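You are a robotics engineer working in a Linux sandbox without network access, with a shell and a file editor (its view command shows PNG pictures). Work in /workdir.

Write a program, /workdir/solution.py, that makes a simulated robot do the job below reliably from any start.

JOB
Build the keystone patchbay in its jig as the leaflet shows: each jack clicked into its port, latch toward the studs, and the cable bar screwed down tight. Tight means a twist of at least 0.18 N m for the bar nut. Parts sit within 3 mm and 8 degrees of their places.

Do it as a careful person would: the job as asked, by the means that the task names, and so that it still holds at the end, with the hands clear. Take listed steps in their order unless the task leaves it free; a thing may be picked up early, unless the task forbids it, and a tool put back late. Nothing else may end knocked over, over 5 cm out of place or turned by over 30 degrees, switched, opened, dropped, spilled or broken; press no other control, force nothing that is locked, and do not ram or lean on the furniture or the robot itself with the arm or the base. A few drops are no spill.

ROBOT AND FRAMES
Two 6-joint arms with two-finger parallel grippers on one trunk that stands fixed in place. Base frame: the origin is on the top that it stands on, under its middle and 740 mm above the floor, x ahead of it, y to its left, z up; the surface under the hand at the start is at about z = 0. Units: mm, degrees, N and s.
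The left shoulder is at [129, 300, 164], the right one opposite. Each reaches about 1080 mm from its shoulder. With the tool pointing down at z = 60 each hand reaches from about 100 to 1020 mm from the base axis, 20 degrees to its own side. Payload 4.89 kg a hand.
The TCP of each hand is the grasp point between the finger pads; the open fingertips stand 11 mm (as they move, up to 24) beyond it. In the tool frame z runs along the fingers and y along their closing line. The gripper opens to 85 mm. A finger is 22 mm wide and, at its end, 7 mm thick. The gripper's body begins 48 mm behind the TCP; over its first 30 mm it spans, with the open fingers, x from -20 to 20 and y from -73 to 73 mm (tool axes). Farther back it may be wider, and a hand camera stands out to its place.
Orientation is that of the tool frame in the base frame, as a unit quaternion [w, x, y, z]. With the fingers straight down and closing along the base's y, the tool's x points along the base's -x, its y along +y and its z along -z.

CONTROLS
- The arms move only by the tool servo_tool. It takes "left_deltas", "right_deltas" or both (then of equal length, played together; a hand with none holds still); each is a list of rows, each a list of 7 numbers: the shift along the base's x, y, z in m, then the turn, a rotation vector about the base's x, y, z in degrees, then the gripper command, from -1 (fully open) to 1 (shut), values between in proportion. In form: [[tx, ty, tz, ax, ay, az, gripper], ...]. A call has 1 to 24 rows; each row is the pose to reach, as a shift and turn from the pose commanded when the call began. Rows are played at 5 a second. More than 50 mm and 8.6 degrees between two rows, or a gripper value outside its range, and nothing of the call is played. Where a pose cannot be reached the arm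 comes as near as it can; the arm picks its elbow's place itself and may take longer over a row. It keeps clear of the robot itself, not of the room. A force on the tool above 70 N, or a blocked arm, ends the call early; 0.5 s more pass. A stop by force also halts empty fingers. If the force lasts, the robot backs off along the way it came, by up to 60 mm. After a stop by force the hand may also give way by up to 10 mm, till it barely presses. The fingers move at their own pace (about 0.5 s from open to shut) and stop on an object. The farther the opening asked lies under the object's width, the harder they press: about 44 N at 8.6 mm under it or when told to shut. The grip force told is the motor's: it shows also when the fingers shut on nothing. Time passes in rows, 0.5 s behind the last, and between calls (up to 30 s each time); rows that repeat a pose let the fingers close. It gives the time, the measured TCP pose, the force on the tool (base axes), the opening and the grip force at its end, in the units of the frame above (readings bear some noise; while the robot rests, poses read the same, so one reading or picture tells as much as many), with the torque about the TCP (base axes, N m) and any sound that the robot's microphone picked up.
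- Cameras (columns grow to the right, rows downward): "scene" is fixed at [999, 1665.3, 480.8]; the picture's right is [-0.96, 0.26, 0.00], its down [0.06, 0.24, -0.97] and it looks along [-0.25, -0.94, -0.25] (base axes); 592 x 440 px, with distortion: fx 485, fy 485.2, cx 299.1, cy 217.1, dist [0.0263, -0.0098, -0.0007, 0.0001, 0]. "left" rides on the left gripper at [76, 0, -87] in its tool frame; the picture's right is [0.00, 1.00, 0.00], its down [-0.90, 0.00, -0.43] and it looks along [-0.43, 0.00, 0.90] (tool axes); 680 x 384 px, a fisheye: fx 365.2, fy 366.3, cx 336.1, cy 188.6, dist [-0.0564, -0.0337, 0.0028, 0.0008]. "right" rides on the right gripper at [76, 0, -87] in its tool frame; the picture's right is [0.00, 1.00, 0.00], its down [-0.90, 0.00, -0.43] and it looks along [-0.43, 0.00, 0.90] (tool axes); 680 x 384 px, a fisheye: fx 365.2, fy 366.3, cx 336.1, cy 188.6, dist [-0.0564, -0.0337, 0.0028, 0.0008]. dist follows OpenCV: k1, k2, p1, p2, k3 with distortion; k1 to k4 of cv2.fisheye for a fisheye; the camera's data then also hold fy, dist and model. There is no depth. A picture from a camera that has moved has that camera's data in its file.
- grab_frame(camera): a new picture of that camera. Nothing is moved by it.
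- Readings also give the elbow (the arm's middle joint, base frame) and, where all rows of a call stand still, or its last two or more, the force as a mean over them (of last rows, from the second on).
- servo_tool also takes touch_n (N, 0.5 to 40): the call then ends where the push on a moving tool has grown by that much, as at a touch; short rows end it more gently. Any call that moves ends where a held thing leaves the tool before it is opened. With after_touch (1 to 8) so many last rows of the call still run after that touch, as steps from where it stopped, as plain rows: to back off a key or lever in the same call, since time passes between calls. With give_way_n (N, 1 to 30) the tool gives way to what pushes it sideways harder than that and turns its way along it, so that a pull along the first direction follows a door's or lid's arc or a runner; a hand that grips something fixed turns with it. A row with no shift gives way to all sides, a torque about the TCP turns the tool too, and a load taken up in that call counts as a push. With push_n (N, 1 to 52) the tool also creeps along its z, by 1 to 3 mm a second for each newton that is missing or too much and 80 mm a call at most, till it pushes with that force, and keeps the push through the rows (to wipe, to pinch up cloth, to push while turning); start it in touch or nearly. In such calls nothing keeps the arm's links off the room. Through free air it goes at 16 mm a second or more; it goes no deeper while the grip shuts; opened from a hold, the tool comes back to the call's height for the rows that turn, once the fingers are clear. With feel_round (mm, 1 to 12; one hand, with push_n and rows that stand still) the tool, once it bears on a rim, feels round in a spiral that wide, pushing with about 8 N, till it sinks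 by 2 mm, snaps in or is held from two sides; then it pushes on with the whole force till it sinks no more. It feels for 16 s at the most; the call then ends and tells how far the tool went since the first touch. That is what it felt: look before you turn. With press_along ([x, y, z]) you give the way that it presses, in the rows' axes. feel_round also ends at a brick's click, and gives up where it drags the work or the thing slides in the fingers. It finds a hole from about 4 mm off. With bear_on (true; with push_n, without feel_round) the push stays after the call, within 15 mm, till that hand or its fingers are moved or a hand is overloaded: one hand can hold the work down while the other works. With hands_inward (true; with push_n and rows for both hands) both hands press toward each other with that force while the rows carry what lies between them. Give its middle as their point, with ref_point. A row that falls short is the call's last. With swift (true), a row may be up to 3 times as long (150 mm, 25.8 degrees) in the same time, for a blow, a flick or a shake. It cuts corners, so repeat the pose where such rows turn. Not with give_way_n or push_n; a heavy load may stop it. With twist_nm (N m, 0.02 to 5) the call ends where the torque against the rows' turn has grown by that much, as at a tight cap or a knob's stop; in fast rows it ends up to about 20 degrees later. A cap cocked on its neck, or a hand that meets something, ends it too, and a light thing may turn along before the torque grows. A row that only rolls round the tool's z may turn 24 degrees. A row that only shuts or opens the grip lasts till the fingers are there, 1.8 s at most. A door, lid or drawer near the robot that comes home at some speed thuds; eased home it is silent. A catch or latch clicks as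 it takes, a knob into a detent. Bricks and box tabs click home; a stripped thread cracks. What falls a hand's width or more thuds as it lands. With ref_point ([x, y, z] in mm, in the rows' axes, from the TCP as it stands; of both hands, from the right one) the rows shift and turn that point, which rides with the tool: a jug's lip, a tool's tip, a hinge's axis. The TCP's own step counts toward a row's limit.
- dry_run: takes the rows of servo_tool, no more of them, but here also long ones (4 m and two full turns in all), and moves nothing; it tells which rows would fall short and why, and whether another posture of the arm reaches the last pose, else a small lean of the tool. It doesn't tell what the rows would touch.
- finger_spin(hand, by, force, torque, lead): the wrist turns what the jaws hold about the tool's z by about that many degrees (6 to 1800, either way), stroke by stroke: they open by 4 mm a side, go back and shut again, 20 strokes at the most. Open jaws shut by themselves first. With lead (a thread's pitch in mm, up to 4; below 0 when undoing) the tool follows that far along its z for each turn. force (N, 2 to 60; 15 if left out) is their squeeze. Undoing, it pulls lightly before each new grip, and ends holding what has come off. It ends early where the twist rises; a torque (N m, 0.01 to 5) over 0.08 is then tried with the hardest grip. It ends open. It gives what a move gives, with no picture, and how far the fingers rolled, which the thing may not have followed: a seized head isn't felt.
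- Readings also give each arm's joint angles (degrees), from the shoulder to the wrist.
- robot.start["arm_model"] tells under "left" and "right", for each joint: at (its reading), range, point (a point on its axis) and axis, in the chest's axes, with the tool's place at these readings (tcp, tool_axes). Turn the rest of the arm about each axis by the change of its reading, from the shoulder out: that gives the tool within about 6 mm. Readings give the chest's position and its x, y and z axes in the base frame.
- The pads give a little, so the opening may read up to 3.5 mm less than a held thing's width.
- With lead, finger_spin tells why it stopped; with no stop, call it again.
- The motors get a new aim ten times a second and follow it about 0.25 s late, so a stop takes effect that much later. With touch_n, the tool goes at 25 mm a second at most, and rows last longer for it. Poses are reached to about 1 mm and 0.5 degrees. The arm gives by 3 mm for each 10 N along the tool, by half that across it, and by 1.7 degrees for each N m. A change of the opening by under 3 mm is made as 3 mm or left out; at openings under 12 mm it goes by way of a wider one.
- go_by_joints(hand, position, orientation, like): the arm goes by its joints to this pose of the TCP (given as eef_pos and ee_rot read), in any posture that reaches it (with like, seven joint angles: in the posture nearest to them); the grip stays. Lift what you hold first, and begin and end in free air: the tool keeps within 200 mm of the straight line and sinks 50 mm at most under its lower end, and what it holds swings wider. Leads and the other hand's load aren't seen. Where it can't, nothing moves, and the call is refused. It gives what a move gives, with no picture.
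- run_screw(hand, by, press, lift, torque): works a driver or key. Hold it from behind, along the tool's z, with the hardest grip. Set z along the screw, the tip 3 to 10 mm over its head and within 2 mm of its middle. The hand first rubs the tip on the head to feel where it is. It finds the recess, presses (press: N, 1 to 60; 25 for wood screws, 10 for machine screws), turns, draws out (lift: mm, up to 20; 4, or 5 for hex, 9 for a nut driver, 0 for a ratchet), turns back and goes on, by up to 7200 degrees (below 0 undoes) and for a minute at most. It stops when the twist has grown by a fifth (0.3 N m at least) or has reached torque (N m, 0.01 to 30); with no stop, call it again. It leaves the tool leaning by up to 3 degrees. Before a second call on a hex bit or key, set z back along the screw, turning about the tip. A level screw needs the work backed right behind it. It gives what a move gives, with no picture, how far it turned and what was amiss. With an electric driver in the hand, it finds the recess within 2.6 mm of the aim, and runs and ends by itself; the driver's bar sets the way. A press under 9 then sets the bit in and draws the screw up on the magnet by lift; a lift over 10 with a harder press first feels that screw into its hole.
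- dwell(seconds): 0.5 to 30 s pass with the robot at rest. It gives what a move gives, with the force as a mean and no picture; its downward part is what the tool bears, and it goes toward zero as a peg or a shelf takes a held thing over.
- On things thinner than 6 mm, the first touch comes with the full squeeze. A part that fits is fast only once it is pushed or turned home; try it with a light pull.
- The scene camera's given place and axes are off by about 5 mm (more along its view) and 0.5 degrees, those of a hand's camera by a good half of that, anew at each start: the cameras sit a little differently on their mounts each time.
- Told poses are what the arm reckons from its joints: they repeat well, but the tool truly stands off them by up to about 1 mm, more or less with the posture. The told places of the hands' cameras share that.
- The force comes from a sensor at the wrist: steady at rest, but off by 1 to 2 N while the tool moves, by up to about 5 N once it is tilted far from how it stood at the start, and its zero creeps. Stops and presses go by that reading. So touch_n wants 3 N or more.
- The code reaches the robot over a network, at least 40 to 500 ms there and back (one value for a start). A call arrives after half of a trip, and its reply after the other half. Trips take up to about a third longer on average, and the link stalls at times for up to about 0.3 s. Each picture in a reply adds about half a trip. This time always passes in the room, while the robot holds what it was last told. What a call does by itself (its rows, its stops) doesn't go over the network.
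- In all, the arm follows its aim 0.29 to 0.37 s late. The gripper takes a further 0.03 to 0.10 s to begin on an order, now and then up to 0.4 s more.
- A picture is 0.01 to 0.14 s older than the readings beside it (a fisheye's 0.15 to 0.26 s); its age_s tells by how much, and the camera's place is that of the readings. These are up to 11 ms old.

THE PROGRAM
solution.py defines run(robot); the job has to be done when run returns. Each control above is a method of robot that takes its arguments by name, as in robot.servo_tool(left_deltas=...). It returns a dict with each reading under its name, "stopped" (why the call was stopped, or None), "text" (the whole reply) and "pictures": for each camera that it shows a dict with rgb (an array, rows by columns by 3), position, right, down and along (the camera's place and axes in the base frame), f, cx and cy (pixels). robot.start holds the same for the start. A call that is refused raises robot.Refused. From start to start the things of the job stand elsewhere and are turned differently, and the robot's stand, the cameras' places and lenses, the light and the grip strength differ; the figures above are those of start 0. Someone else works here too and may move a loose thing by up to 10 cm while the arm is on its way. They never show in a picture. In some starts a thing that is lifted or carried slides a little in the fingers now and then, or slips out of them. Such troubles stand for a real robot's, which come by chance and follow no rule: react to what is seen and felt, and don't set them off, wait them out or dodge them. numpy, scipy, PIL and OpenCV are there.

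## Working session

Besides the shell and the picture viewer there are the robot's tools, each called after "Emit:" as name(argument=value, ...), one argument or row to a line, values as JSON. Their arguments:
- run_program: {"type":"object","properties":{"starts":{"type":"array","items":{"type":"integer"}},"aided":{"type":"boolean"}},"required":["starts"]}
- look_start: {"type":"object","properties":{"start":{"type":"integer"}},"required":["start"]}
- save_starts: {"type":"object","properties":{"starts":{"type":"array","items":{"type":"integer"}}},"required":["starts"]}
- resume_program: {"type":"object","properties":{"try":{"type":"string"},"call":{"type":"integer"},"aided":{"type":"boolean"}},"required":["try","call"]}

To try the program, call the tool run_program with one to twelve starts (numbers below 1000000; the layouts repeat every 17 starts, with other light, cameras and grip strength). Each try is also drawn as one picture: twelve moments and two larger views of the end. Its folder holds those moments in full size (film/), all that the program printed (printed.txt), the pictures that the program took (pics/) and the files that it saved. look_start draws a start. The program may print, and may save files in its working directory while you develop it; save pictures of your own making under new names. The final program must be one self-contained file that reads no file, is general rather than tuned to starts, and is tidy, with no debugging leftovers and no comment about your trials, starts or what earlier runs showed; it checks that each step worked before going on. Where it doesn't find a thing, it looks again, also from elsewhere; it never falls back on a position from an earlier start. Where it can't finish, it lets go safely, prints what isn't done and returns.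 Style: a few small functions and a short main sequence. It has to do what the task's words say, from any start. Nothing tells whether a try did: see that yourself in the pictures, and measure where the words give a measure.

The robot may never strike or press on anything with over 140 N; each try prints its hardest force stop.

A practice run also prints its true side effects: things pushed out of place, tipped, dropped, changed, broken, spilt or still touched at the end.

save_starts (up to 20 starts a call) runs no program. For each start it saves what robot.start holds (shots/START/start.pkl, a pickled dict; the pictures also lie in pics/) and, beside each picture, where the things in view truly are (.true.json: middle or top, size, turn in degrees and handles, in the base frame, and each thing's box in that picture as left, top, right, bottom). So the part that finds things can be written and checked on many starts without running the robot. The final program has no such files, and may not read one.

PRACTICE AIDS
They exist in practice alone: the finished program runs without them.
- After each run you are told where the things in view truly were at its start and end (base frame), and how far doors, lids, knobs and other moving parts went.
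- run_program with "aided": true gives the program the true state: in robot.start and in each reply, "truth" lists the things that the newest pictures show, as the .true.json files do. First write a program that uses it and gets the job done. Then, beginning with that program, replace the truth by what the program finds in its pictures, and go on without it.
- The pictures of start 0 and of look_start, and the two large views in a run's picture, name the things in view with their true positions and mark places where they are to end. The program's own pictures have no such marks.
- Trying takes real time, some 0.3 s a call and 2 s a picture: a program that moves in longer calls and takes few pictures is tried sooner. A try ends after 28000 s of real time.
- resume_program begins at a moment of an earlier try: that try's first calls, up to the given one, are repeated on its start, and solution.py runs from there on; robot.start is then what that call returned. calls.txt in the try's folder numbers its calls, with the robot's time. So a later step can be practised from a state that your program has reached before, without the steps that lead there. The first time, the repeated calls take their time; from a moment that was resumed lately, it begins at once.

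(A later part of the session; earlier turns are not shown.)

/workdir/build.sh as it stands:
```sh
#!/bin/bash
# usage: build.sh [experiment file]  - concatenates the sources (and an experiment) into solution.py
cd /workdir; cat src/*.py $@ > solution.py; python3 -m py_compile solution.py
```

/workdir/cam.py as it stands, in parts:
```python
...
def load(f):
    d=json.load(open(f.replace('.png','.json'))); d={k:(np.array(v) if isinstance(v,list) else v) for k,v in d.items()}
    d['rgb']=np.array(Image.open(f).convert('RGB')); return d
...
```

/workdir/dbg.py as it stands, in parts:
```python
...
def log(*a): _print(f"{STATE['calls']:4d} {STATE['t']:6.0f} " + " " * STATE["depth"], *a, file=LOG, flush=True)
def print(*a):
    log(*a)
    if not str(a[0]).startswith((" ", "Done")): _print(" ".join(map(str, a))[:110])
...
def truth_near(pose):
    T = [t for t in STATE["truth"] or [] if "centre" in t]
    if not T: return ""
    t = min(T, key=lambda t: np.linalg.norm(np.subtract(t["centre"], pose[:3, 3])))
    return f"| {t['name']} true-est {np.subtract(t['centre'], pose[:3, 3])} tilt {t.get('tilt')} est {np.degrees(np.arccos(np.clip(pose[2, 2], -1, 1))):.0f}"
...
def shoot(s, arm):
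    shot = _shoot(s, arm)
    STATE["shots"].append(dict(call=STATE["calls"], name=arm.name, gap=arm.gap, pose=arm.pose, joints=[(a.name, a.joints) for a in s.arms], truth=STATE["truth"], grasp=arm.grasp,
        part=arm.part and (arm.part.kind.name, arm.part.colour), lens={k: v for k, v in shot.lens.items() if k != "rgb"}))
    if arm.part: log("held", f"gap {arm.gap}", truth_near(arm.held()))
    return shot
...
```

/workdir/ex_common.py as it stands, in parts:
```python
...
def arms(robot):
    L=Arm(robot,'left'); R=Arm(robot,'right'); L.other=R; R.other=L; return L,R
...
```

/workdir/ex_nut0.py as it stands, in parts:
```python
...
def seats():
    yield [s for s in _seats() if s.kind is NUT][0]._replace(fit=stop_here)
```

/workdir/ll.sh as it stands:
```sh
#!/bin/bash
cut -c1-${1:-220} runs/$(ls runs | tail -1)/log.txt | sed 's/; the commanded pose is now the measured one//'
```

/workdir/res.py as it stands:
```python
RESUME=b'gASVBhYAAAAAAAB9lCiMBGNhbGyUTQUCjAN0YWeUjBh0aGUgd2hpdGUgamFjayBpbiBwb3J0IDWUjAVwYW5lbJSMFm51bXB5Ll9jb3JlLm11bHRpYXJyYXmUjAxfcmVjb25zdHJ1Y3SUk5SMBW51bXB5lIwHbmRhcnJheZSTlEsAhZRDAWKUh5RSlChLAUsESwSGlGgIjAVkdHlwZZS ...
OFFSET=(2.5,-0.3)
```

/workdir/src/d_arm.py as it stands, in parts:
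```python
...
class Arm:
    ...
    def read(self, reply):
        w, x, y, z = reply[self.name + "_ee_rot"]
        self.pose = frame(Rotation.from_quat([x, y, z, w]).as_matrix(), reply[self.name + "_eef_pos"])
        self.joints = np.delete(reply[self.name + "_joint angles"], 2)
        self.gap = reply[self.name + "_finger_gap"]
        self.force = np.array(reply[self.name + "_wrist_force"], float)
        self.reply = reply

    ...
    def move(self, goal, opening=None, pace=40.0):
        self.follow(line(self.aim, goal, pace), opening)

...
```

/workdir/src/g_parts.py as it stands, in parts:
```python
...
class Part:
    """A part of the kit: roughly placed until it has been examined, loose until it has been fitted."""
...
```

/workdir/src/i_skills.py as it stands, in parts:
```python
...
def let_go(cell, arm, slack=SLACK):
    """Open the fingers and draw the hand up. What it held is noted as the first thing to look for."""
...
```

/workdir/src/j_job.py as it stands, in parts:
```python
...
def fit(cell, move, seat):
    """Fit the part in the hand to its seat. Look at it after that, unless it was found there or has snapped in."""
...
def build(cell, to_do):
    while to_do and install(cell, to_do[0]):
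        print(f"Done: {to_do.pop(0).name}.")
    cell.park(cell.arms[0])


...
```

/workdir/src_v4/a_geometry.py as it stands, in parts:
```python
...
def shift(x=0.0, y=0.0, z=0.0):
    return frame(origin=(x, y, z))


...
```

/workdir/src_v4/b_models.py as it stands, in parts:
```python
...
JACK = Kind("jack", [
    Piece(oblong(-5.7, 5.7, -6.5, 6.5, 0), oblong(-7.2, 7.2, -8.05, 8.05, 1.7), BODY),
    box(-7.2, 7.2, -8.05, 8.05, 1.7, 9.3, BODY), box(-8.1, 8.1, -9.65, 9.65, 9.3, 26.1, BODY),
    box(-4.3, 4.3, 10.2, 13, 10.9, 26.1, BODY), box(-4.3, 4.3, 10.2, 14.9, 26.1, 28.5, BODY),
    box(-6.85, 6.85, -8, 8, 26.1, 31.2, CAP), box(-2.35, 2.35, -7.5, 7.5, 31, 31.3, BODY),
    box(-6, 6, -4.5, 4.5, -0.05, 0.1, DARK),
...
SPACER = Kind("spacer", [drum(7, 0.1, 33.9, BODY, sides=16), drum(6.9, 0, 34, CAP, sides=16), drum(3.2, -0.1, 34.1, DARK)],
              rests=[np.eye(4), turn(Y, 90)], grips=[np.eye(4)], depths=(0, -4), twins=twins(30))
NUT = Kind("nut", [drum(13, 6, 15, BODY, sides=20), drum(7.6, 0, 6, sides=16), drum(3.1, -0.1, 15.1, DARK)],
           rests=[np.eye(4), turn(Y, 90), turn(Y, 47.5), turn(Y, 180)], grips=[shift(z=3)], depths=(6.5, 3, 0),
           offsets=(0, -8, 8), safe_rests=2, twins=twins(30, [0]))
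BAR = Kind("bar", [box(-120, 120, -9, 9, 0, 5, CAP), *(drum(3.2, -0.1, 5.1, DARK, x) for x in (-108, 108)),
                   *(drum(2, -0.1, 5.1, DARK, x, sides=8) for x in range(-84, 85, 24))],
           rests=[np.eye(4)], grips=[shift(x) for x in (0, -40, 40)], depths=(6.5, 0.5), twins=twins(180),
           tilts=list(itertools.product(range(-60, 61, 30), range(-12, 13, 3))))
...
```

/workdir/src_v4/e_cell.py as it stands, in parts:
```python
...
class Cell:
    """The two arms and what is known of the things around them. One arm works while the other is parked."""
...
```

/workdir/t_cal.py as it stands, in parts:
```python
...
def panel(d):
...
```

```bash
cd /workdir; ./ll.sh 250 | tail -22; tail -2 runs/$(ls runs | tail -1)/calls.txt
```

```text
  20     34  calibrated left [-2.2 -0.  -5.6 -0.1  0.2 -0.6] [298.3 375.9] -134.36
  37     84  calibrated right [-1.2  1.   5.  -0.2 -0.1 -0.4] [298.6 375.9] -134.89
  70    161  spotted [('white', 0, 130, 0.0), ('yellow', -76, 170, 0.98), ('white', -85, 95, 0.97), ('red', -166, 197, 0.97), ('green', 175, 28, 0.97), ('orange', 87, 84, 0.97), ('blue', -315, 114, 0.97), ('green', 321, 129, 0.97), ('orange', 19, -86
  70    161  LOCATE the nut on stud 1
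  76    177  examine steel False [-84.5  94.2  15.1] LEANING | panel jack true-est [ 2.  -0.3  1.9] tilt 90 est 90
  76    177  examine yellow True [-75.2 169.5  15.6] flat | bar nut true-est [0.2 0.4 0.4] tilt 0 est 0
  76    177  MOVE yellow left [-75.2 169.5  15.6] -> seat lean 0 0 width 26.2 
  80    188  seen_at [-0.3  0.6 -0.   0.   0.   0. ] | bar nut true-est [ 0.6 -0.2  0.4] tilt 0 est 0
  82    193    servo_ {'touch_n': 6} z 36.2 F [0.3, -0.3, 0.4] Tz 0.01 gap 42.0 
  84    195  held gap 24.8 | bar nut true-est [0.8 0.  0.1] tilt 0 est 0
  84    195  seen_at [-0.1 -0.  -0.  -0.   0.  -0. ] | bar nut true-est [0.9 0.  0.4] tilt 0 est 0
  88    200  held gap 24.8 | bar nut true-est [1.1 0.1 0.1] tilt 0 est 0
  88    200  seen_at [-0.4  0.1  0.  -0.   0.  -0. ] | bar nut true-est [ 1.6 -0.   0.1] tilt 0 est 0
  88    200  panel [ 0.3 -0.7 -0.   0.  -0.   0.6]
  91    204  held gap 24.8 | bar nut true-est [0.4 0.1 0. ] tilt 0 est 0
  91    204  stud est [-107.8   13.6   63.5] [('keystone panel', array([ 0.4, -0.5, 35. ]))]
90 204.0 s servo_tool
91 204.3 s grab_frame
```

```bash
cd /workdir; cat > bench_nut.py <<'EOF'

def resume(robot):
    import base64
    m, model, shot = pickle.loads(base64.b64decode(RESUME)); robot.start = dict(model, **robot.start); cell = Cell(robot); STATE["calls"] = 91; STATE["cell"] = cell
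    cell.panel = m["panel"]; cell.arms.sort(key=lambda a: a.name != shot["name"])
    for a in cell.arms: a.mount_error, a.wood, a.aim, a.opening, a.tare = m["arms"][a.name]
    for n, c, pose, score, ex, flat, fit_ in m["parts"]:
        p = Part({k.name: k for k in (JACK, NUT, SPACER, BAR)}[n], c, pose, score); p.examined, p.flat, p.fitted = ex, flat, fit_; cell.parts.append(p)
    seat = [s for s in seats() if s.name == m["tag"]][0]; arm = cell.arms[0]
    arm.part, arm.grasp = Part(NUT, "yellow", np.eye(4)), shot["grasp"]
    place = shift(*cell.panel[:3, :3] @ np.r_[OFFSET, 0]) @ shot["place"]
    arm.move(shift(z=seat.entry + 4) @ place @ arm.grasp)
    try: seat.fit(cell, arm, seat, place)
    except Trouble as t: print("Trouble", t)
    let_go(cell, arm); cell.shoot(arm); print("nut" + truth_near(shot["place"]))
MOST_STROKES = 7
EOF
cat > mkbench2.py <<'EOF'
import pickle,sys,base64,os
shots,marks=pickle.load(open('runs/040_start3/data.pkl','rb'))
m=[m for m in marks if m['call']==91 and m['tag']!='end'][-1]; st=pickle.load(open('shots/0/start.pkl','rb')); s=shots[-1]
open('res.py','w').write('\nRESUME=%r\nOFFSET=%s\n'%(base64.b64encode(pickle.dumps((m,{'arm_model':st['arm_model']},dict(name=s['name'],grasp=s['grasp'],place=s['place'])))),sys.argv[1]))
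os.system('./build.sh dbg.py res.py bench_nut.py '+' '.join(sys.argv[2:]))
EOF
python3 mkbench2.py "(3,0)"
```

```text
(no output)
```

Emit:
resume_program(
  try="040_start3",
  call=91,
  aided=true,
)

```text
start 3: the program ran to its end; ended at 310 s after 28 calls; force stops 0; side effects: none; picture: runs/041_start3/film.png
truly, at the start (base frame, mm): spacer tube middle [465.0, 566.0, 25.0], turned 30.0 degrees; spacer tube middle [404.0, 479.0, 25.0], turned -138.0 degrees; cable bar middle [390.0, 284.0, 23.0], turned -135.0 degrees; panel jack middle [603.0, 521.0, 17.0], turned -36.0 degrees; panel jack middle [298.0, 59.0, 17.0], turned -128.0 degrees; panel jack middle [222.0, 427.0, 17.0], turned 61.0 degrees; panel jack middle [165.0, 56.0, 17.0], turned -143.0 degrees; panel jack middle [427.0, 369.0, 17.0], turned -4.0 degrees; panel jack middle [553.0, 358.0, 17.0], turned 32.0 degrees; panel jack middle [294.0, 259.0, 17.0], turned 19.0 degrees; panel jack middle [198.0, 232.0, 17.0], turned -128.0 degrees; bar nut middle [472.0, 310.0, 16.0], turned 44.0 degrees; bar nut middle [0.0, 121.0, 8.0], turned -140.0 degrees; patchbay leaflet middle [552.0, 130.0, 133.0], turned -134.0 degrees; white network lead middle [616.0, 700.0, 3.0]; blue network lead middle [567.0, 749.0, 3.0]
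truly, at the end (base frame, mm): spacer tube middle [464.0, 566.0, 25.0], turned 30.0 degrees; spacer tube middle [404.0, 479.0, 25.0], turned -138.0 degrees; cable bar middle [390.0, 284.0, 23.0], turned -135.0 degrees; panel jack middle [603.0, 521.0, 17.0], turned -36.0 degrees; panel jack middle [298.0, 59.0, 17.0], turned -128.0 degrees; panel jack middle [222.0, 427.0, 17.0], turned 61.0 degrees; panel jack middle [165.0, 55.0, 17.0], turned -143.0 degrees; panel jack middle [427.0, 369.0, 17.0], turned -3.0 degrees; panel jack middle [553.0, 358.0, 17.0], turned 33.0 degrees; panel jack middle [294.0, 258.0, 17.0], turned 20.0 degrees; panel jack middle [198.0, 232.0, 17.0], turned -128.0 degrees; bar nut middle [384.0, 442.0, 65.0], turned 173.0 degrees; bar nut middle [0.0, 121.0, 8.0], turned -140.0 degrees; keystone panel middle [298.0, 376.0, 35.0], turned -135.0 degrees; patchbay kit board middle [348.0, 326.0, 10.0], turned -135.0 degrees; patchbay leaflet middle [552.0, 130.0, 133.0], turned -134.0 degrees
Trouble the nut did not come tight
nut| bar nut true-est [-0.3 -0.7  1.5] tilt 0 est 0
sim 309.4 real 186 calls 119
```

```bash
cd /workdir; ./ll.sh 250
```

```text
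  94    211    servo_ {'touch_n': 4} z 90.3 F [0.5, -0.1, 0.2] Tz 0.01 gap 24.8 touch
  95    213    servo_ {'twist_nm': 0.2} z 89.5 F [4.9, 6.2, 1.3] Tz 0.03 gap 24.5 
  98    221    servo_ {'twist_nm': 0.2} z 88.7 F [4.6, 6.8, 0.1] Tz 0.05 gap 25.7 
 101    228    servo_ {'twist_nm': 0.2} z 89.0 F [3.8, 6.6, 1.1] Tz 0.05 gap 25.7 
 104    235    servo_ {'twist_nm': 0.2} z 88.6 F [4.9, 6.7, -0.1] Tz 0.03 gap 24.0 
 107    242    servo_ {'twist_nm': 0.2} z 87.7 F [4.7, 6.5, 1.1] Tz 0.04 gap 25.7 
 110    249    servo_ {'twist_nm': 0.2} z 88.1 F [3.6, 6.2, 0.7] Tz 0.05 gap 25.7 
 113    256    servo_ {'twist_nm': 0.2} z 88.0 F [4.3, 6.2, 0.7] Tz 0.0 gap 24.0 
 114    272    finger {'hand': 'left', 'by': 180, 'force': 20, 'torque': 0.35, 'lead': 1.0} z 86.6 F [0.6, 0.0, 0.3] Tz -0.01 gap 36.0 
 115    289    finger {'hand': 'left', 'by': 180, 'force': 20, 'torque': 0.35, 'lead': 1.0} z 86.8 F [0.6, 0.3, -0.4] Tz -0.02 gap 36.4 
 116    306    finger {'hand': 'left', 'by': 180, 'force': 20, 'torque': 0.35, 'lead': 1.0} z 86.5 F [0.5, 0.0, -0.1] Tz -0.01 gap 36.0 
 116    306  Trouble the nut did not come tight
 119    309  nut| bar nut true-est [-0.3 -0.7  1.5] tilt 0 est 0
```

```bash
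cd /workdir; python3 mkbench2.py "(-2,-3.7)"
```

```text
(no output)
```

Emit:
resume_program(
  try="040_start3",
  call=91,
  aided=true,
)

```text
start 3: the program ran to its end; ended at 223 s after 9 calls; force stops 0; side effects: none; picture: runs/042_start3/film.png
truly, at the start (base frame, mm): spacer tube middle [465.0, 566.0, 25.0], turned 30.0 degrees; spacer tube middle [404.0, 479.0, 25.0], turned -138.0 degrees; cable bar middle [390.0, 284.0, 23.0], turned -135.0 degrees; panel jack middle [603.0, 521.0, 17.0], turned -36.0 degrees; panel jack middle [298.0, 59.0, 17.0], turned -128.0 degrees; panel jack middle [222.0, 427.0, 17.0], turned 61.0 degrees; panel jack middle [165.0, 56.0, 17.0], turned -143.0 degrees; panel jack middle [427.0, 369.0, 17.0], turned -4.0 degrees; panel jack middle [553.0, 358.0, 17.0], turned 32.0 degrees; panel jack middle [294.0, 259.0, 17.0], turned 19.0 degrees; panel jack middle [198.0, 232.0, 17.0], turned -128.0 degrees; bar nut middle [472.0, 310.0, 16.0], turned 44.0 degrees; bar nut middle [0.0, 121.0, 8.0], turned -140.0 degrees; patchbay leaflet middle [552.0, 130.0, 133.0], turned -134.0 degrees; white network lead middle [616.0, 700.0, 3.0]; blue network lead middle [567.0, 749.0, 3.0]
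truly, at the end (base frame, mm): spacer tube middle [465.0, 566.0, 25.0], turned 30.0 degrees; spacer tube middle [404.0, 479.0, 25.0], turned -138.0 degrees; cable bar middle [390.0, 284.0, 23.0], turned -135.0 degrees; panel jack middle [603.0, 521.0, 17.0], turned -36.0 degrees; panel jack middle [298.0, 59.0, 17.0], turned -128.0 degrees; panel jack middle [222.0, 427.0, 17.0], turned 61.0 degrees; panel jack middle [165.0, 56.0, 17.0], turned -143.0 degrees; panel jack middle [427.0, 369.0, 17.0], turned -3.0 degrees; panel jack middle [553.0, 358.0, 17.0], turned 33.0 degrees; panel jack middle [294.0, 259.0, 17.0], turned 20.0 degrees; panel jack middle [198.0, 232.0, 17.0], turned -128.0 degrees; bar nut middle [384.0, 461.0, 25.0], turned 24.0 degrees; bar nut middle [0.0, 121.0, 8.0], turned -140.0 degrees; keystone panel middle [298.0, 376.0, 35.0], turned -135.0 degrees; patchbay kit board middle [348.0, 327.0, 10.0], turned -135.0 degrees; patchbay leaflet middle [552.0, 130.0, 133.0], turned -134.0 degrees
Trouble the yellow nut is not in the fingers as it should be
nut| bar nut true-est [ -0.3  18.3 -38.5] tilt 180 est 0
sim 222.2 real 26 calls 100
```

```bash
cd /workdir; ./ll.sh 250
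```

```text
  94    211    servo_ {'touch_n': 4} z 90.5 F [0.6, 0.2, 0.1] Tz 0.02 gap 24.8 touch
  95    214    servo_ {'twist_nm': 0.2} z 90.3 F [1.3, -0.3, 5.6] Tz 0.04 gap 24.8 
  97    218  Trouble the yellow nut is not in the fingers as it should be
 100    222  nut| bar nut true-est [ -0.3  18.3 -38.5] tilt 180 est 0
```

```bash
cd /workdir; python3 - <<'EOF'
import glob,re,numpy as np
for f in sorted(glob.glob('/workdir/runs/0[234]*/log.txt')):
    L=open(f).read().split('\n')
    for i,l in enumerate(L[:-3]):
        if "{'touch_n': 4}" in l and 'twist_nm' in L[i+1]:
            g=lambda l:[float(x) for x in re.findall(r'-?\d+\.?\d*',l.split('} z')[1].split('gap')[0])]
            try: a,b,c=g(l),g(L[i+1]),g(L[i+2])
            except Exception: a,b,c=g(l),g(L[i+1]),[0]*5
            n=0
            while 'twist_nm' in L[i+1+n]: n+=1
            print(f[14:26],'touch',a[0],'Fz',a[3],'| stroke1 dz %.1f Fz %.1f side %.1f'%(b[0]-a[0],b[3]-a[3],np.hypot(b[1]-a[1],b[2]-a[2])),'| stroke2 dz %.1f Fz %.1f side %.1f'%(c[0]-a[0],c[3]-a[3],np.hypot(c[1]-a[1],c[2]-a[2])),'n',n)
EOF
```

```text
027_start20/ touch 89.5 Fz 1.3 | stroke1 dz -0.2 Fz 4.0 side 1.5 | stroke2 dz -89.5 Fz -1.3 side 0.9 n 1
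027_start20/ touch 89.1 Fz 1.0 | stroke1 dz -0.3 Fz 5.2 side 2.9 | stroke2 dz -1.8 Fz -0.5 side 2.8 n 18
027_start20/ touch 89.0 Fz 0.9 | stroke1 dz -0.4 Fz 3.3 side 4.4 | stroke2 dz -2.1 Fz -0.2 side 1.5 n 18
027_start22/ touch 89.0 Fz 1.6 | stroke1 dz -0.4 Fz 1.7 side 0.8 | stroke2 dz -2.2 Fz -1.0 side 0.3 n 18
027_start22/ touch 89.1 Fz 1.0 | stroke1 dz -0.3 Fz 2.1 side 2.6 | stroke2 dz -1.6 Fz -0.8 side 3.1 n 18
027_start23/ touch 89.6 Fz -0.6 | stroke1 dz -0.3 Fz 2.1 side 2.3 | stroke2 dz -2.4 Fz -0.7 side 0.8 n 18
027_start23/ touch 91.8 Fz 2.0 | stroke1 dz -0.4 Fz 1.5 side 3.5 | stroke2 dz -1.9 Fz -0.9 side 5.0 n 18
028_start20/ touch 89.2 Fz 0.3 | stroke1 dz -0.5 Fz 4.2 side 3.6 | stroke2 dz -1.9 Fz 0.5 side 1.1 n 18
028_start20/ touch 88.8 Fz 1.0 | stroke1 dz -0.4 Fz 2.9 side 4.8 | stroke2 dz -1.9 Fz 0.0 side 1.6 n 18
030_start21/ touch 88.5 Fz 2.7 | stroke1 dz -0.4 Fz 1.5 side 4.5 | stroke2 dz -2.0 Fz -0.2 side 3.3 n 18
030_start21/ touch 91.0 Fz 2.4 | stroke1 dz -1.3 Fz 2.0 side 0.5 | stroke2 dz -2.2 Fz -0.5 side 0.2 n 18
030_start24/ touch 89.6 Fz -0.6 | stroke1 dz -0.4 Fz 4.0 side 3.2 | stroke2 dz -1.8 Fz 0.6 side 2.1 n 18
030_start24/ touch 89.6 Fz -0.6 | stroke1 dz -0.3 Fz 2.5 side 2.5 | stroke2 dz -1.5 Fz 0.9 side 0.2 n 18
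033_start26/ touch 89.8 Fz 0.7 | stroke1 dz -0.4 Fz 2.7 side 0.8 | stroke2 dz -2.2 Fz -0.6 side 0.7 n 18
033_start26/ touch 89.2 Fz 0.4 | stroke1 dz -0.4 Fz 2.8 side 1.0 | stroke2 dz -1.8 Fz -0.4 side 3.5 n 18
033_start34/ touch 93.4 Fz -0.3 | stroke1 dz 0.1 Fz 3.6 side 1.3 | stroke2 dz -1.9 Fz -0.1 side 1.1 n 18
033_start34/ touch 89.4 Fz -0.1 | stroke1 dz -0.5 Fz 2.8 side 3.8 | stroke2 dz -1.9 Fz 0.0 side 3.9 n 18
033_start35/ touch 89.4 Fz 1.4 | stroke1 dz -0.5 Fz 1.4 side 2.9 | stroke2 dz -2.7 Fz 0.2 side 3.6 n 18
033_start35/ touch 90.1 Fz -2.0 | stroke1 dz -0.7 Fz 1.3 side 0.7 | stroke2 dz -0.9 Fz 2.3 side 1.6 n 18
033_start36/ touch 89.3 Fz 0.8 | stroke1 dz -0.4 Fz 3.1 side 1.4 | stroke2 dz -2.1 Fz 0.0 side 1.3 n 18
033_start36/ touch 90.7 Fz 0.4 | stroke1 dz -1.2 Fz -0.4 side 0.5 | stroke2 dz -1.0 Fz 0.2 side 0.1 n 18
033_start41/ touch 89.3 Fz 1.1 | stroke1 dz -0.8 Fz 1.5 side 3.0 | stroke2 dz -1.9 Fz -0.8 side 3.2 n 18
033_start41/ touch 93.1 Fz 0.3 | stroke1 dz -0.6 Fz 2.8 side 0.5 | stroke2 dz -1.7 Fz 0.8 side 3.3 n 18
033_start44/ touch 90.2 Fz 0.3 | stroke1 dz -1.1 Fz 1.3 side 4.1 | stroke2 dz -2.6 Fz -0.6 side 2.7 n 18
033_start44/ touch 98.9 Fz 0.9 | stroke1 dz 0.0 Fz 2.9 side 1.1 | stroke2 dz -2.0 Fz -1.2 side 0.5 n 17
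033_start44/ touch 89.5 Fz -0.6 | stroke1 dz -0.4 Fz 2.0 side 0.3 | stroke2 dz -2.2 Fz -0.7 side 4.2 n 18
033_start45/ touch 89.9 Fz 0.7 | stroke1 dz -0.7 Fz 3.7 side 5.9 | stroke2 dz -2.0 Fz 0.7 side 4.8 n 18
033_start45/ touch 91.3 Fz 0.7 | stroke1 dz -2.3 Fz -0.2 side 0.4 | stroke2 dz -2.1 Fz 0.5 side 0.5 n 18
033_start46/ touch 89.9 Fz 0.2 | stroke1 dz -0.4 Fz 2.2 side 2.5 | stroke2 dz -2.0 Fz -0.8 side 0.3 n 18
033_start46/ touch 89.1 Fz 1.1 | stroke1 dz -0.4 Fz 1.8 side 1.3 | stroke2 dz -1.9 Fz -0.5 side 0.2 n 18
041_start3/l touch 90.3 Fz 0.2 | stroke1 dz -0.8 Fz 1.1 side 7.7 | stroke2 dz -1.6 Fz -0.1 side 8.0 n 7
042_start3/l touch 90.5 Fz 0.1 | stroke1 dz -0.2 Fz 5.5 side 0.9 | stroke2 dz -90.5 Fz -0.1 side 0.6 n 1
```

```bash
cd /workdir; grep -B16 -A22 -m1 "twist_nm" runs/027_start20/log.txt | cut -c1-230 | sed 's/; the commanded pose is now the measured one//'
```

```text
 655   1277  seen_at [-0.6  0.3 -0.  -0.   0.   0. ] | bar nut true-est [ 0.5 -0.8  0.4] tilt 0 est 180
 658   1281    servo_ {} z 134.6 F [0.3, -0.7, 0.1] Tz -0.02 gap 0.0 stopped in row 8 (left hand): the held thing left the tool
 660   1284  Trouble with the nut on stud 1: the left arm did not get through: stopped in row 8 (left hand): the held thing left the tool.
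 660   1284  LOCATE the nut on stud 1
 666   1292  examine yellow False [-108.3   57.9   15.5] flat | bar nut true-est [-22.6 -35.5   0.4] tilt 180 est 180
 672   1300  spotted [('yellow', 390, -30, 0.96), ('yellow', -65, 65, 0.73)]
 679   1311  examine yellow True [-66.7  67.4  15.5] flat | bar nut true-est [0.3 0.6 0.4] tilt 180 est 0
 679   1311  MOVE yellow left [-66.7  67.4  15.5] -> seat lean 0 0 width 26.2 
 683   1314  seen_at [ 1.9 -2.1 -0.  -0.  -0.   0. ] | bar nut true-est [-1.6  2.8  0.4] tilt 180 est 180
 685   1319    servo_ {'touch_n': 6} z 36.2 F [0.6, 0.5, 0.1] Tz -0.02 gap 42.0 
 687   1321  held gap 25.6 | bar nut true-est [-2.3  2.7  0.5] tilt 180 est 180
 687   1321  seen_at [ 0.7 -1.8 -0.  -0.  -0.  -0. ] | bar nut true-est [-3.   4.5  0.4] tilt 180 est 180
 691   1326  held gap 25.6 | bar nut true-est [4.6 3.9 0.8] tilt 180 est 180
 691   1326  seen_at [-1.1 -0.4 -0.   0.  -0.  -0. ] | bar nut true-est [5.7 4.3 0.8] tilt 180 est 180
 691   1326  panel [ 1.2 -0.9  0.   0.  -0.   0.8]
 695   1334    servo_ {'touch_n': 4} z 89.5 F [0.8, 0.3, 1.3] Tz -0.01 gap 25.6 touch
 696   1336    servo_ {'twist_nm': 0.2} z 89.3 F [2.2, 0.7, 5.3] Tz -0.01 gap 25.6 
 700   1344  Trouble with the nut on stud 1: the yellow nut is not in the fingers as it should be.
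 700   1344  LOCATE the nut on stud 1
 706   1350  examine yellow True [-105.2   41.5   21. ] flat | bar nut true-est [16.2 -7.9 -5.1] tilt 0 est 90
 706   1350  MOVE yellow left [-105.2   41.5   21. ] -> [-90.   72.   21.1] lean 45 15 width 15.2 CRAMPED
 710   1374  seen_at [-0.1 -0.9  0.  -0.   0.  14.1] | bar nut true-est [16.3 -7.  -5.1] tilt 0 est 90
 710   1374  Trouble with the nut on stud 1: the yellow nut is no longer where it was.
 710   1374  LOCATE the nut on stud 1
 716   1382  examine yellow True [-111.2   57.4   15.5] flat | bar nut true-est [ 0.7 -0.8  0.4] tilt 0 est 0
 716   1382  MOVE yellow left [-111.2   57.4   15.5] -> seat lean 0 0 width 26.2 
 720   1388  seen_at [ 0.6 -0.5  0.   0.   0.   0. ] | bar nut true-est [ 0.1 -0.4  0.4] tilt 0 est 180
 722   1392    servo_ {'touch_n': 6} z 35.5 F [0.8, -0.2, 0.0] Tz -0.02 gap 42.8 
 724   1394  held gap 25.6 | bar nut true-est [ 0.2 -0.4  0.7] tilt 0 est 180
 724   1394  seen_at [ 0.1 -0.4 -0.   0.   0.   0. ] | bar nut true-est [ 0.2 -0.   0.4] tilt 0 est 180
 728   1399  held gap 25.6 | bar nut true-est [ 0.2  0.2 -0.2] tilt 0 est 180
 728   1399  seen_at [-0.  -0.7  0.   0.   0.  -0. ] | bar nut true-est [ 0.3  0.9 -0.2] tilt 0 est 180
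 728   1399  panel [ 0.9 -1.4  0.   0.  -0.   0.7]
 732   1407    servo_ {'touch_n': 4} z 89.1 F [0.4, 0.2, 1.0] Tz -0.02 gap 25.6 touch
 733   1409    servo_ {'twist_nm': 0.2} z 88.8 F [-0.7, 2.9, 6.2] Tz 0.0 gap 25.6 
 736   1416    servo_ {'twist_nm': 0.2} z 87.3 F [-1.1, 2.6, 0.5] Tz 0.0 gap 25.6 
 739   1422    servo_ {'twist_nm': 0.2} z 86.9 F [-2.4, 1.2, 0.1] Tz -0.01 gap 24.1 
 742   1428    servo_ {'twist_nm': 0.2} z 86.2 F [-2.6, 1.1, 1.0] Tz -0.01 gap 25.6 
 745   1433    servo_ {'twist_nm': 0.2} z 86.0 F [-1.4, 3.2, 0.3] Tz 0.0 gap 25.6 
```

```bash
cd /workdir; ./build.sh dbg.py
```

```text
(no output)
```

Emit:
run_program(
  starts=[47,48,49,50,54,55,56,57,59],
)

```text
start 47: the program ran to its end; ended at 1752 s after 859 calls; force stops 0; side effects: none; picture: runs/043_start47/film.png
truly, at the start (base frame, mm): spacer tube middle [495.0, 300.0, 25.0], turned 66.0 degrees; spacer tube middle [373.0, 165.0, 25.0], turned 39.0 degrees; cable bar middle [355.0, 249.0, 23.0], turned -135.0 degrees; panel jack middle [422.0, 370.0, 17.0], turned 68.0 degrees; panel jack middle [154.0, -21.0, 17.0], turned -166.0 degrees; panel jack middle [419.0, 432.0, 17.0], turned -44.0 degrees; panel jack middle [87.0, 257.0, 17.0], turned 173.0 degrees; panel jack middle [458.0, 614.0, 17.0], turned 77.0 degrees; panel jack middle [571.0, 444.0, 17.0], turned 78.0 degrees; panel jack middle [155.0, 87.0, 17.0], turned -116.0 degrees; panel jack middle [164.0, 154.0, 17.0], turned -152.0 degrees; bar nut middle [116.0, 96.0, 16.0], turned 101.0 degrees; bar nut middle [212.0, 375.0, 16.0], turned -53.0 degrees; patchbay leaflet middle [500.0, 70.0, 133.0], turned -133.0 degrees; patchbay kit board middle [313.0, 291.0, 10.0], turned -135.0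 degrees; white network lead middle [581.0, 665.0, 3.0]
truly, at the end (base frame, mm): spacer tube middle [350.0, 408.0, 34.0], turned 68.0 degrees; spacer tube middle [197.0, 256.0, 34.0], turned 62.0 degrees; cable bar middle [273.0, 332.0, 53.0], turned -135.0 degrees; panel jack middle [321.0, 403.0, 25.0], turned -135.0 degrees; panel jack middle [304.0, 386.0, 25.0], turned -134.0 degrees; panel jack middle [287.0, 369.0, 24.0], turned -135.0 degrees; panel jack middle [270.0, 352.0, 25.0], turned -135.0 degrees; panel jack middle [253.0, 335.0, 24.0], turned -134.0 degrees; panel jack middle [236.0, 318.0, 24.0], turned -135.0 degrees; panel jack middle [219.0, 302.0, 25.0], turned -135.0 degrees; panel jack middle [202.0, 284.0, 24.0], turned -135.0 degrees; bar nut middle [197.0, 256.0, 63.0], turned -124.0 degrees; bar nut middle [350.0, 409.0, 63.0], turned 93.0 degrees
Trouble with the cable bar on the spacers: the white bar is not in the fingers as it should be.
Trouble with the cable bar on the spacers: the white bar is not in the fingers as it should be.
sim 1751.5 real 2593 calls 859

start 48: the program ran to its end; ended at 1592 s after 793 calls; force stops 0; side effects: none; picture: runs/043_start48/film.png
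truly, at the start (base frame, mm): spacer tube middle [355.0, 165.0, 25.0], turned -54.0 degrees; spacer tube middle [363.0, 209.0, 25.0], turned 32.0 degrees; cable bar middle [355.0, 249.0, 23.0], turned -135.0 degrees; panel jack middle [405.0, 438.0, 17.0], turned -155.0 degrees; panel jack middle [140.0, 325.0, 17.0], turned 166.0 degrees; panel jack middle [448.0, 402.0, 17.0], turned -167.0 degrees; panel jack middle [157.0, 104.0, 17.0], turned 135.0 degrees; panel jack middle [531.0, 526.0, 17.0], turned -175.0 degrees; panel jack middle [658.0, 504.0, 9.0], turned 124.0 degrees; panel jack middle [139.0, 170.0, 18.0], turned 45.0 degrees; panel jack middle [204.0, 167.0, 17.0], turned -143.0 degrees; bar nut middle [81.0, 58.0, 16.0], turned 48.0 degrees; bar nut middle [317.0, 113.0, 16.0], turned 176.0 degrees; patchbay leaflet middle [510.0, 94.0, 133.0], turned -135.0 degrees; white network lead middle [581.0, 665.0, 3.0]; blue network lead middle [532.0, 713.0, 3.0]
truly, at the end (base frame, mm): spacer tube middle [196.0, 254.0, 34.0], turned -39.0 degrees; cable bar middle [273.0, 330.0, 53.0], turned -135.0 degrees; panel jack middle [320.0, 401.0, 25.0], turned -135.0 degrees; panel jack middle [303.0, 385.0, 25.0], turned -135.0 degrees; panel jack middle [286.0, 368.0, 25.0], turned -136.0 degrees; panel jack middle [202.0, 283.0, 25.0], turned -135.0 degrees; panel jack middle [252.0, 334.0, 25.0], turned -136.0 degrees; panel jack middle [236.0, 317.0, 25.0], turned -136.0 degrees; panel jack middle [219.0, 300.0, 25.0], turned -135.0 degrees; panel jack middle [270.0, 351.0, 24.0], turned -135.0 degrees; bar nut middle [196.0, 254.0, 63.0], turned -178.0 degrees; bar nut middle [349.0, 407.0, 63.0], turned 9.0 degrees
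Trouble with the blue jack in port 1: the blue jack is not in the fingers as it should be.
sim 1592.0 real 2291 calls 793

start 49: the program ran to its end; ended at 1629 s after 819 calls; force stops 0; side effects: none; picture: runs/043_start49/film.png
truly, at the start (base frame, mm): spacer tube middle [603.0, 513.0, 25.0], turned -87.0 degrees; spacer tube middle [445.0, 453.0, 25.0], turned 71.0 degrees; cable bar middle [390.0, 284.0, 23.0], turned -135.0 degrees; panel jack middle [229.0, 426.0, 17.0], turned -128.0 degrees; panel jack middle [293.0, 91.0, 17.0], turned 22.0 degrees; panel jack middle [647.0, 497.0, 17.0], turned -19.0 degrees; panel jack middle [36.0, 228.0, 17.0], turned -73.0 degrees; panel jack middle [411.0, 567.0, 17.0], turned -13.0 degrees; panel jack middle [419.0, 492.0, 17.0], turned 112.0 degrees; panel jack middle [310.0, 289.0, 17.0], turned -117.0 degrees; panel jack middle [127.0, 194.0, 17.0], turned -30.0 degrees; bar nut middle [333.0, 127.0, 16.0], turned 154.0 degrees; bar nut middle [63.0, 73.0, 8.0], turned -13.0 degrees; patchbay leaflet middle [540.0, 109.0, 133.0], turned -134.0 degrees; keystone panel middle [298.0, 376.0, 35.0], turned -135.0 degrees; patchbay kit board middle [348.0, 327.0, 10.0], turned -135.0 degrees
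truly, at the end (base frame, mm): spacer tube middle [384.0, 441.0, 34.0], turned 86.0 degrees; cable bar middle [308.0, 365.0, 53.0], turned -135.0 degrees; panel jack middle [356.0, 436.0, 24.0], turned -135.0 degrees; panel jack middle [339.0, 419.0, 24.0], turned -135.0 degrees; panel jack middle [254.0, 334.0, 24.0], turned -135.0 degrees; panel jack middle [237.0, 318.0, 25.0], turned -135.0 degrees; panel jack middle [288.0, 368.0, 25.0], turned -136.0 degrees; panel jack middle [271.0, 352.0, 25.0], turned -135.0 degrees; panel jack middle [322.0, 402.0, 25.0], turned -135.0 degrees; panel jack middle [305.0, 386.0, 26.0], turned -135.0 degrees; bar nut middle [385.0, 442.0, 63.0], turned -14.0 degrees; bar nut middle [232.0, 289.0, 63.0], turned 118.0 degrees
sim 1628.6 real 2355 calls 819

start 50: the program ran to its end; ended at 1535 s after 796 calls; force stops 0; side effects: none; picture: runs/043_start50/film.png
truly, at the start (base frame, mm): spacer tube middle [433.0, 624.0, 25.0], turned -124.0 degrees; spacer tube middle [306.0, 497.0, 25.0], turned -43.0 degrees; cable bar middle [390.0, 284.0, 23.0], turned -135.0 degrees; panel jack middle [525.0, 602.0, 17.0], turned -153.0 degrees; panel jack middle [216.0, 224.0, 17.0], turned 162.0 degrees; panel jack middle [530.0, 496.0, 17.0], turned 60.0 degrees; panel jack middle [163.0, 263.0, 17.0], turned -19.0 degrees; panel jack middle [640.0, 409.0, 17.0], turned 28.0 degrees; panel jack middle [584.0, 503.0, 17.0], turned -60.0 degrees; panel jack middle [243.0, 71.0, 17.0], turned -29.0 degrees; panel jack middle [298.0, 90.0, 17.0], turned -51.0 degrees; bar nut middle [52.0, 70.0, 8.0], turned -64.0 degrees; bar nut middle [383.0, 167.0, 16.0], turned -36.0 degrees; patchbay leaflet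 middle [566.0, 134.0, 133.0], turned -137.0 degrees; blue network lead middle [567.0, 749.0, 3.0]; patchbay kit board middle [348.0, 327.0, 10.0], turned -135.0 degrees
truly, at the end (base frame, mm): cable bar middle [308.0, 366.0, 53.0], turned -135.0 degrees; panel jack middle [356.0, 437.0, 24.0], turned -135.0 degrees; panel jack middle [339.0, 420.0, 24.0], turned -135.0 degrees; panel jack middle [322.0, 403.0, 24.0], turned -135.0 degrees; panel jack middle [305.0, 386.0, 24.0], turned -135.0 degrees; panel jack middle [289.0, 369.0, 24.0], turned -136.0 degrees; panel jack middle [271.0, 352.0, 25.0], turned -135.0 degrees; panel jack middle [255.0, 335.0, 25.0], turned -135.0 degrees; panel jack middle [238.0, 318.0, 25.0], turned -135.0 degrees; bar nut middle [232.0, 289.0, 63.0], turned 69.0 degrees; bar nut middle [385.0, 442.0, 63.0], turned 159.0 degrees
Trouble with the red jack in port 6: the red jack is not in the fingers as it should be.
sim 1535.2 real 2252 calls 796

start 54: the program ran to its end; ended at 1901 s after 888 calls; force stops 0; side effects: none; picture: runs/043_start54/film.png
truly, at the start (base frame, mm): spacer tube middle [465.0, 566.0, 25.0], turned 30.0 degrees; spacer tube middle [404.0, 479.0, 25.0], turned -138.0 degrees; cable bar middle [390.0, 284.0, 23.0], turned -135.0 degrees; panel jack middle [603.0, 521.0, 17.0], turned -36.0 degrees; panel jack middle [298.0, 59.0, 17.0], turned -128.0 degrees; panel jack middle [222.0, 427.0, 17.0], turned 61.0 degrees; panel jack middle [165.0, 56.0, 17.0], turned -143.0 degrees; panel jack middle [427.0, 369.0, 17.0], turned -4.0 degrees; panel jack middle [553.0, 358.0, 17.0], turned 32.0 degrees; panel jack middle [294.0, 259.0, 17.0], turned 19.0 degrees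; panel jack middle [198.0, 232.0, 17.0], turned -128.0 degrees; bar nut middle [472.0, 310.0, 16.0], turned 44.0 degrees; patchbay leaflet middle [552.0, 130.0, 133.0], turned -134.0 degrees; blue network lead middle [567.0, 749.0, 3.0]; white network lead middle [616.0, 700.0, 3.0]; blue network plug middle [631.0, 840.0, 6.0], turned -45.0 degrees
truly, at the end (base frame, mm): spacer tube middle [232.0, 290.0, 34.0], turned 27.0 degrees; spacer tube middle [384.0, 442.0, 34.0], turned -160.0 degrees; cable bar middle [308.0, 365.0, 53.0], turned -135.0 degrees; panel jack middle [355.0, 437.0, 25.0], turned -135.0 degrees; panel jack middle [338.0, 420.0, 25.0], turned -135.0 degrees; panel jack middle [321.0, 403.0, 24.0], turned -134.0 degrees; panel jack middle [237.0, 318.0, 25.0], turned -135.0 degrees; panel jack middle [287.0, 369.0, 25.0], turned -135.0 degrees; panel jack middle [271.0, 352.0, 24.0], turned -135.0 degrees; panel jack middle [253.0, 335.0, 25.0], turned -135.0 degrees; panel jack middle [304.0, 386.0, 25.0], turned -135.0 degrees; bar nut middle [384.0, 442.0, 63.0], turned -154.0 degrees; bar nut middle [231.0, 290.0, 63.0], turned 13.0 degrees
Trouble with the orange jack in port 3: the left arm did not get through: stopped in row 3 (left hand): the he
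Trouble with the orange jack in port 3: the orange jack is no longer where it was.
sim 1900.7 real 2711 calls 888

start 55: the program ran to its end; ended at 1629 s after 793 calls; force stops 0; side effects: none; picture: runs/043_start55/film.png
truly, at the start (base frame, mm): spacer tube middle [534.0, 395.0, 25.0], turned -94.0 degrees; spacer tube middle [392.0, 210.0, 25.0], turned -96.0 degrees; cable bar middle [355.0, 249.0, 23.0], turned -135.0 degrees; panel jack middle [480.0, 590.0, 17.0], turned -56.0 degrees; panel jack middle [-15.0, 181.0, 17.0], turned 100.0 degrees; panel jack middle [465.0, 299.0, 17.0], turned 81.0 degrees; panel jack middle [250.0, 6.0, 17.0], turned 168.0 degrees; panel jack middle [528.0, 282.0, 17.0], turned 17.0 degrees; panel jack middle [603.0, 502.0, 11.0], turned 7.0 degrees; panel jack middle [122.0, 44.0, 17.0], turned -38.0 degrees; panel jack middle [231.0, 390.0, 17.0], turned 23.0 degrees; bar nut middle [364.0, 340.0, 16.0], turned 44.0 degrees; bar nut middle [125.0, 199.0, 16.0], turned -105.0 degrees; patchbay leaflet middle [537.0, 93.0, 133.0], turned -136.0 degrees; keystone panel middle [263.0, 341.0, 35.0], turned -135.0 degrees; patchbay kit board middle [313.0, 291.0, 10.0], turned -135.0 degrees
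truly, at the end (base frame, mm): spacer tube middle [350.0, 407.0, 34.0], turned -74.0 degrees; spacer tube middle [197.0, 255.0, 34.0], turned -78.0 degrees; cable bar middle [273.0, 331.0, 53.0], turned -135.0 degrees; panel jack middle [321.0, 403.0, 25.0], turned -135.0 degrees; panel jack middle [304.0, 386.0, 25.0], turned -135.0 degrees; panel jack middle [287.0, 369.0, 24.0], turned -135.0 degrees; panel jack middle [202.0, 284.0, 24.0], turned -135.0 degrees; panel jack middle [253.0, 335.0, 25.0], turned -135.0 degrees; panel jack middle [236.0, 318.0, 25.0], turned -136.0 degrees; panel jack middle [219.0, 301.0, 25.0], turned -135.0 degrees; panel jack middle [270.0, 352.0, 24.0], turned -134.0 degrees; bar nut middle [350.0, 408.0, 63.0], turned -146.0 degrees; bar nut middle [197.0, 255.0, 63.0], turned 19.0 degrees
sim 1628.5 real 2538 calls 793

start 56: the program ran to its end; ended at 1852 s after 858 calls; force stops 0; side effects: none; picture: runs/043_start56/film.png
truly, at the start (base frame, mm): spacer tube middle [504.0, 264.0, 25.0], turned -153.0 degrees; spacer tube middle [465.0, 491.0, 25.0], turned 14.0 degrees; cable bar middle [355.0, 249.0, 23.0], turned -135.0 degrees; panel jack middle [362.0, 320.0, 17.0], turned -76.0 degrees; panel jack middle [293.0, 116.0, 17.0], turned -146.0 degrees; panel jack middle [424.0, 384.0, 17.0], turned -36.0 degrees; panel jack middle [101.0, -5.0, 11.0], turned -147.0 degrees; panel jack middle [561.0, 570.0, 9.0], turned -64.0 degrees; panel jack middle [605.0, 369.0, 17.0], turned -94.0 degrees; panel jack middle [221.0, 217.0, 17.0], turned 3.0 degrees; panel jack middle [135.0, 338.0, 17.0], turned 156.0 degrees; bar nut middle [346.0, 139.0, 16.0], turned 124.0 degrees; bar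 nut middle [290.0, 257.0, 16.0], turned -20.0 degrees; patchbay leaflet middle [520.0, 79.0, 133.0], turned -137.0 degrees; white network lead middle [581.0, 665.0, 3.0]; blue network lead middle [532.0, 713.0, 3.0]
truly, at the end (base frame, mm): spacer tube middle [197.0, 256.0, 34.0], turned -112.0 degrees; spacer tube middle [349.0, 408.0, 34.0], turned 0.0 degrees; cable bar middle [273.0, 332.0, 53.0], turned -135.0 degrees; panel jack middle [321.0, 403.0, 24.0], turned -135.0 degrees; panel jack middle [304.0, 386.0, 25.0], turned -135.0 degrees; panel jack middle [287.0, 369.0, 24.0], turned -136.0 degrees; panel jack middle [270.0, 352.0, 24.0], turned -135.0 degrees; panel jack middle [253.0, 335.0, 25.0], turned -136.0 degrees; panel jack middle [236.0, 318.0, 25.0], turned -135.0 degrees; panel jack middle [219.0, 301.0, 24.0], turned -135.0 degrees; panel jack middle [202.0, 284.0, 24.0], turned -135.0 degrees; bar nut middle [197.0, 255.0, 63.0], turned -77.0 degrees; bar nut middle [350.0, 408.0, 63.0], turned 143.0 degrees
Trouble with the green jack in port 4: the right arm did not get through: it fell short.
Trouble with the white jack in port 5: the white jack has slid in the fingers.
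sim 1851.8 real 2818 calls 858

start 57: the program ran to its end; ended at 1577 s after 822 calls; force stops 0; side effects: none; picture: runs/043_start57/film.png
truly, at the start (base frame, mm): spacer tube middle [646.0, 604.0, 17.0], turned 136.0 degrees; spacer tube middle [421.0, 206.0, 25.0], turned 175.0 degrees; cable bar middle [390.0, 284.0, 23.0], turned -135.0 degrees; panel jack middle [372.0, 577.0, 17.0], turned 16.0 degrees; panel jack middle [488.0, 305.0, 17.0], turned -10.0 degrees; panel jack middle [547.0, 510.0, 17.0], turned -84.0 degrees; panel jack middle [238.0, 422.0, 17.0], turned 46.0 degrees; panel jack middle [591.0, 369.0, 17.0], turned -30.0 degrees; panel jack middle [449.0, 404.0, 17.0], turned 87.0 degrees; panel jack middle [389.0, 337.0, 17.0], turned 64.0 degrees; panel jack middle [213.0, 18.0, 17.0], turned -4.0 degrees; bar nut middle [333.0, 148.0, 16.0], turned 144.0 degrees; bar nut middle [125.0, 141.0, 17.0], turned 58.0 degrees; patchbay leaflet middle [558.0, 118.0, 133.0], turned -134.0 degrees; keystone panel middle [298.0, 376.0, 35.0], turned -135.0 degrees; patchbay kit board middle [348.0, 327.0, 10.0], turned -135.0 degrees
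truly, at the end (base frame, mm): spacer tube middle [232.0, 289.0, 34.0], turned 126.0 degrees; spacer tube middle [384.0, 441.0, 34.0], turned -143.0 degrees; cable bar middle [308.0, 365.0, 53.0], turned -135.0 degrees; panel jack middle [356.0, 436.0, 24.0], turned -135.0 degrees; panel jack middle [339.0, 419.0, 24.0], turned -135.0 degrees; panel jack middle [254.0, 334.0, 25.0], turned -135.0 degrees; panel jack middle [305.0, 385.0, 25.0], turned -135.0 degrees; panel jack middle [288.0, 368.0, 25.0], turned -136.0 degrees; panel jack middle [271.0, 351.0, 25.0], turned -134.0 degrees; panel jack middle [322.0, 402.0, 25.0], turned -135.0 degrees; panel jack middle [237.0, 317.0, 24.0], turned -135.0 degrees; bar nut middle [385.0, 441.0, 63.0], turned -23.0 degrees; bar nut middle [232.0, 288.0, 63.0], turned -168.0 degrees
Trouble with the blue jack in port 2: the blue jack is not in the fingers as it should be.
sim 1577.2 real 2286 calls 822

start 59: the program ran to its end; ended at 1629 s after 822 calls; force stops 0; side effects: none; picture: runs/043_start59/film.png
truly, at the start (base frame, mm): spacer tube middle [339.0, 493.0, 25.0], turned -113.0 degrees; spacer tube middle [243.0, 449.0, 25.0], turned 143.0 degrees; cable bar middle [390.0, 284.0, 23.0], turned -135.0 degrees; panel jack middle [564.0, 545.0, 17.0], turned 68.0 degrees; panel jack middle [77.0, 69.0, 9.0], turned -116.0 degrees; panel jack middle [532.0, 322.0, 17.0], turned 8.0 degrees; panel jack middle [51.0, 228.0, 17.0], turned 131.0 degrees; panel jack middle [538.0, 478.0, 17.0], turned 129.0 degrees; panel jack middle [463.0, 460.0, 17.0], turned -151.0 degrees; panel jack middle [258.0, 218.0, 17.0], turned 87.0 degrees; panel jack middle [230.0, 122.0, 17.0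], turned -90.0 degrees; bar nut middle [182.0, 98.0, 16.0], turned -24.0 degrees; bar nut middle [155.0, 286.0, 16.0], turned 74.0 degrees; keystone panel middle [298.0, 376.0, 35.0], turned -135.0 degrees; patchbay kit board middle [348.0, 327.0, 10.0], turned -135.0 degrees; patchbay leaflet middle [575.0, 146.0, 133.0], turned -137.0 degrees
truly, at the end (base frame, mm): spacer tube middle [383.0, 442.0, 34.0], turned -110.0 degrees; spacer tube middle [232.0, 289.0, 34.0], turned 128.0 degrees; cable bar middle [308.0, 365.0, 53.0], turned -135.0 degrees; panel jack middle [355.0, 437.0, 24.0], turned -135.0 degrees; panel jack middle [338.0, 420.0, 24.0], turned -135.0 degrees; panel jack middle [254.0, 335.0, 25.0], turned -135.0 degrees; panel jack middle [237.0, 318.0, 25.0], turned -135.0 degrees; panel jack middle [288.0, 369.0, 25.0], turned -136.0 degrees; panel jack middle [271.0, 352.0, 25.0], turned -134.0 degrees; panel jack middle [321.0, 403.0, 25.0], turned -135.0 degrees; panel jack middle [304.0, 386.0, 25.0], turned -135.0 degrees; bar nut middle [232.0, 289.0, 63.0], turned 111.0 degrees; bar nut middle [384.0, 442.0, 63.0], turned -99.0 degrees
Trouble with the blue jack in port 2: the blue jack is not in the fingers as it should be.
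sim 1629.4 real 2478 calls 822
```

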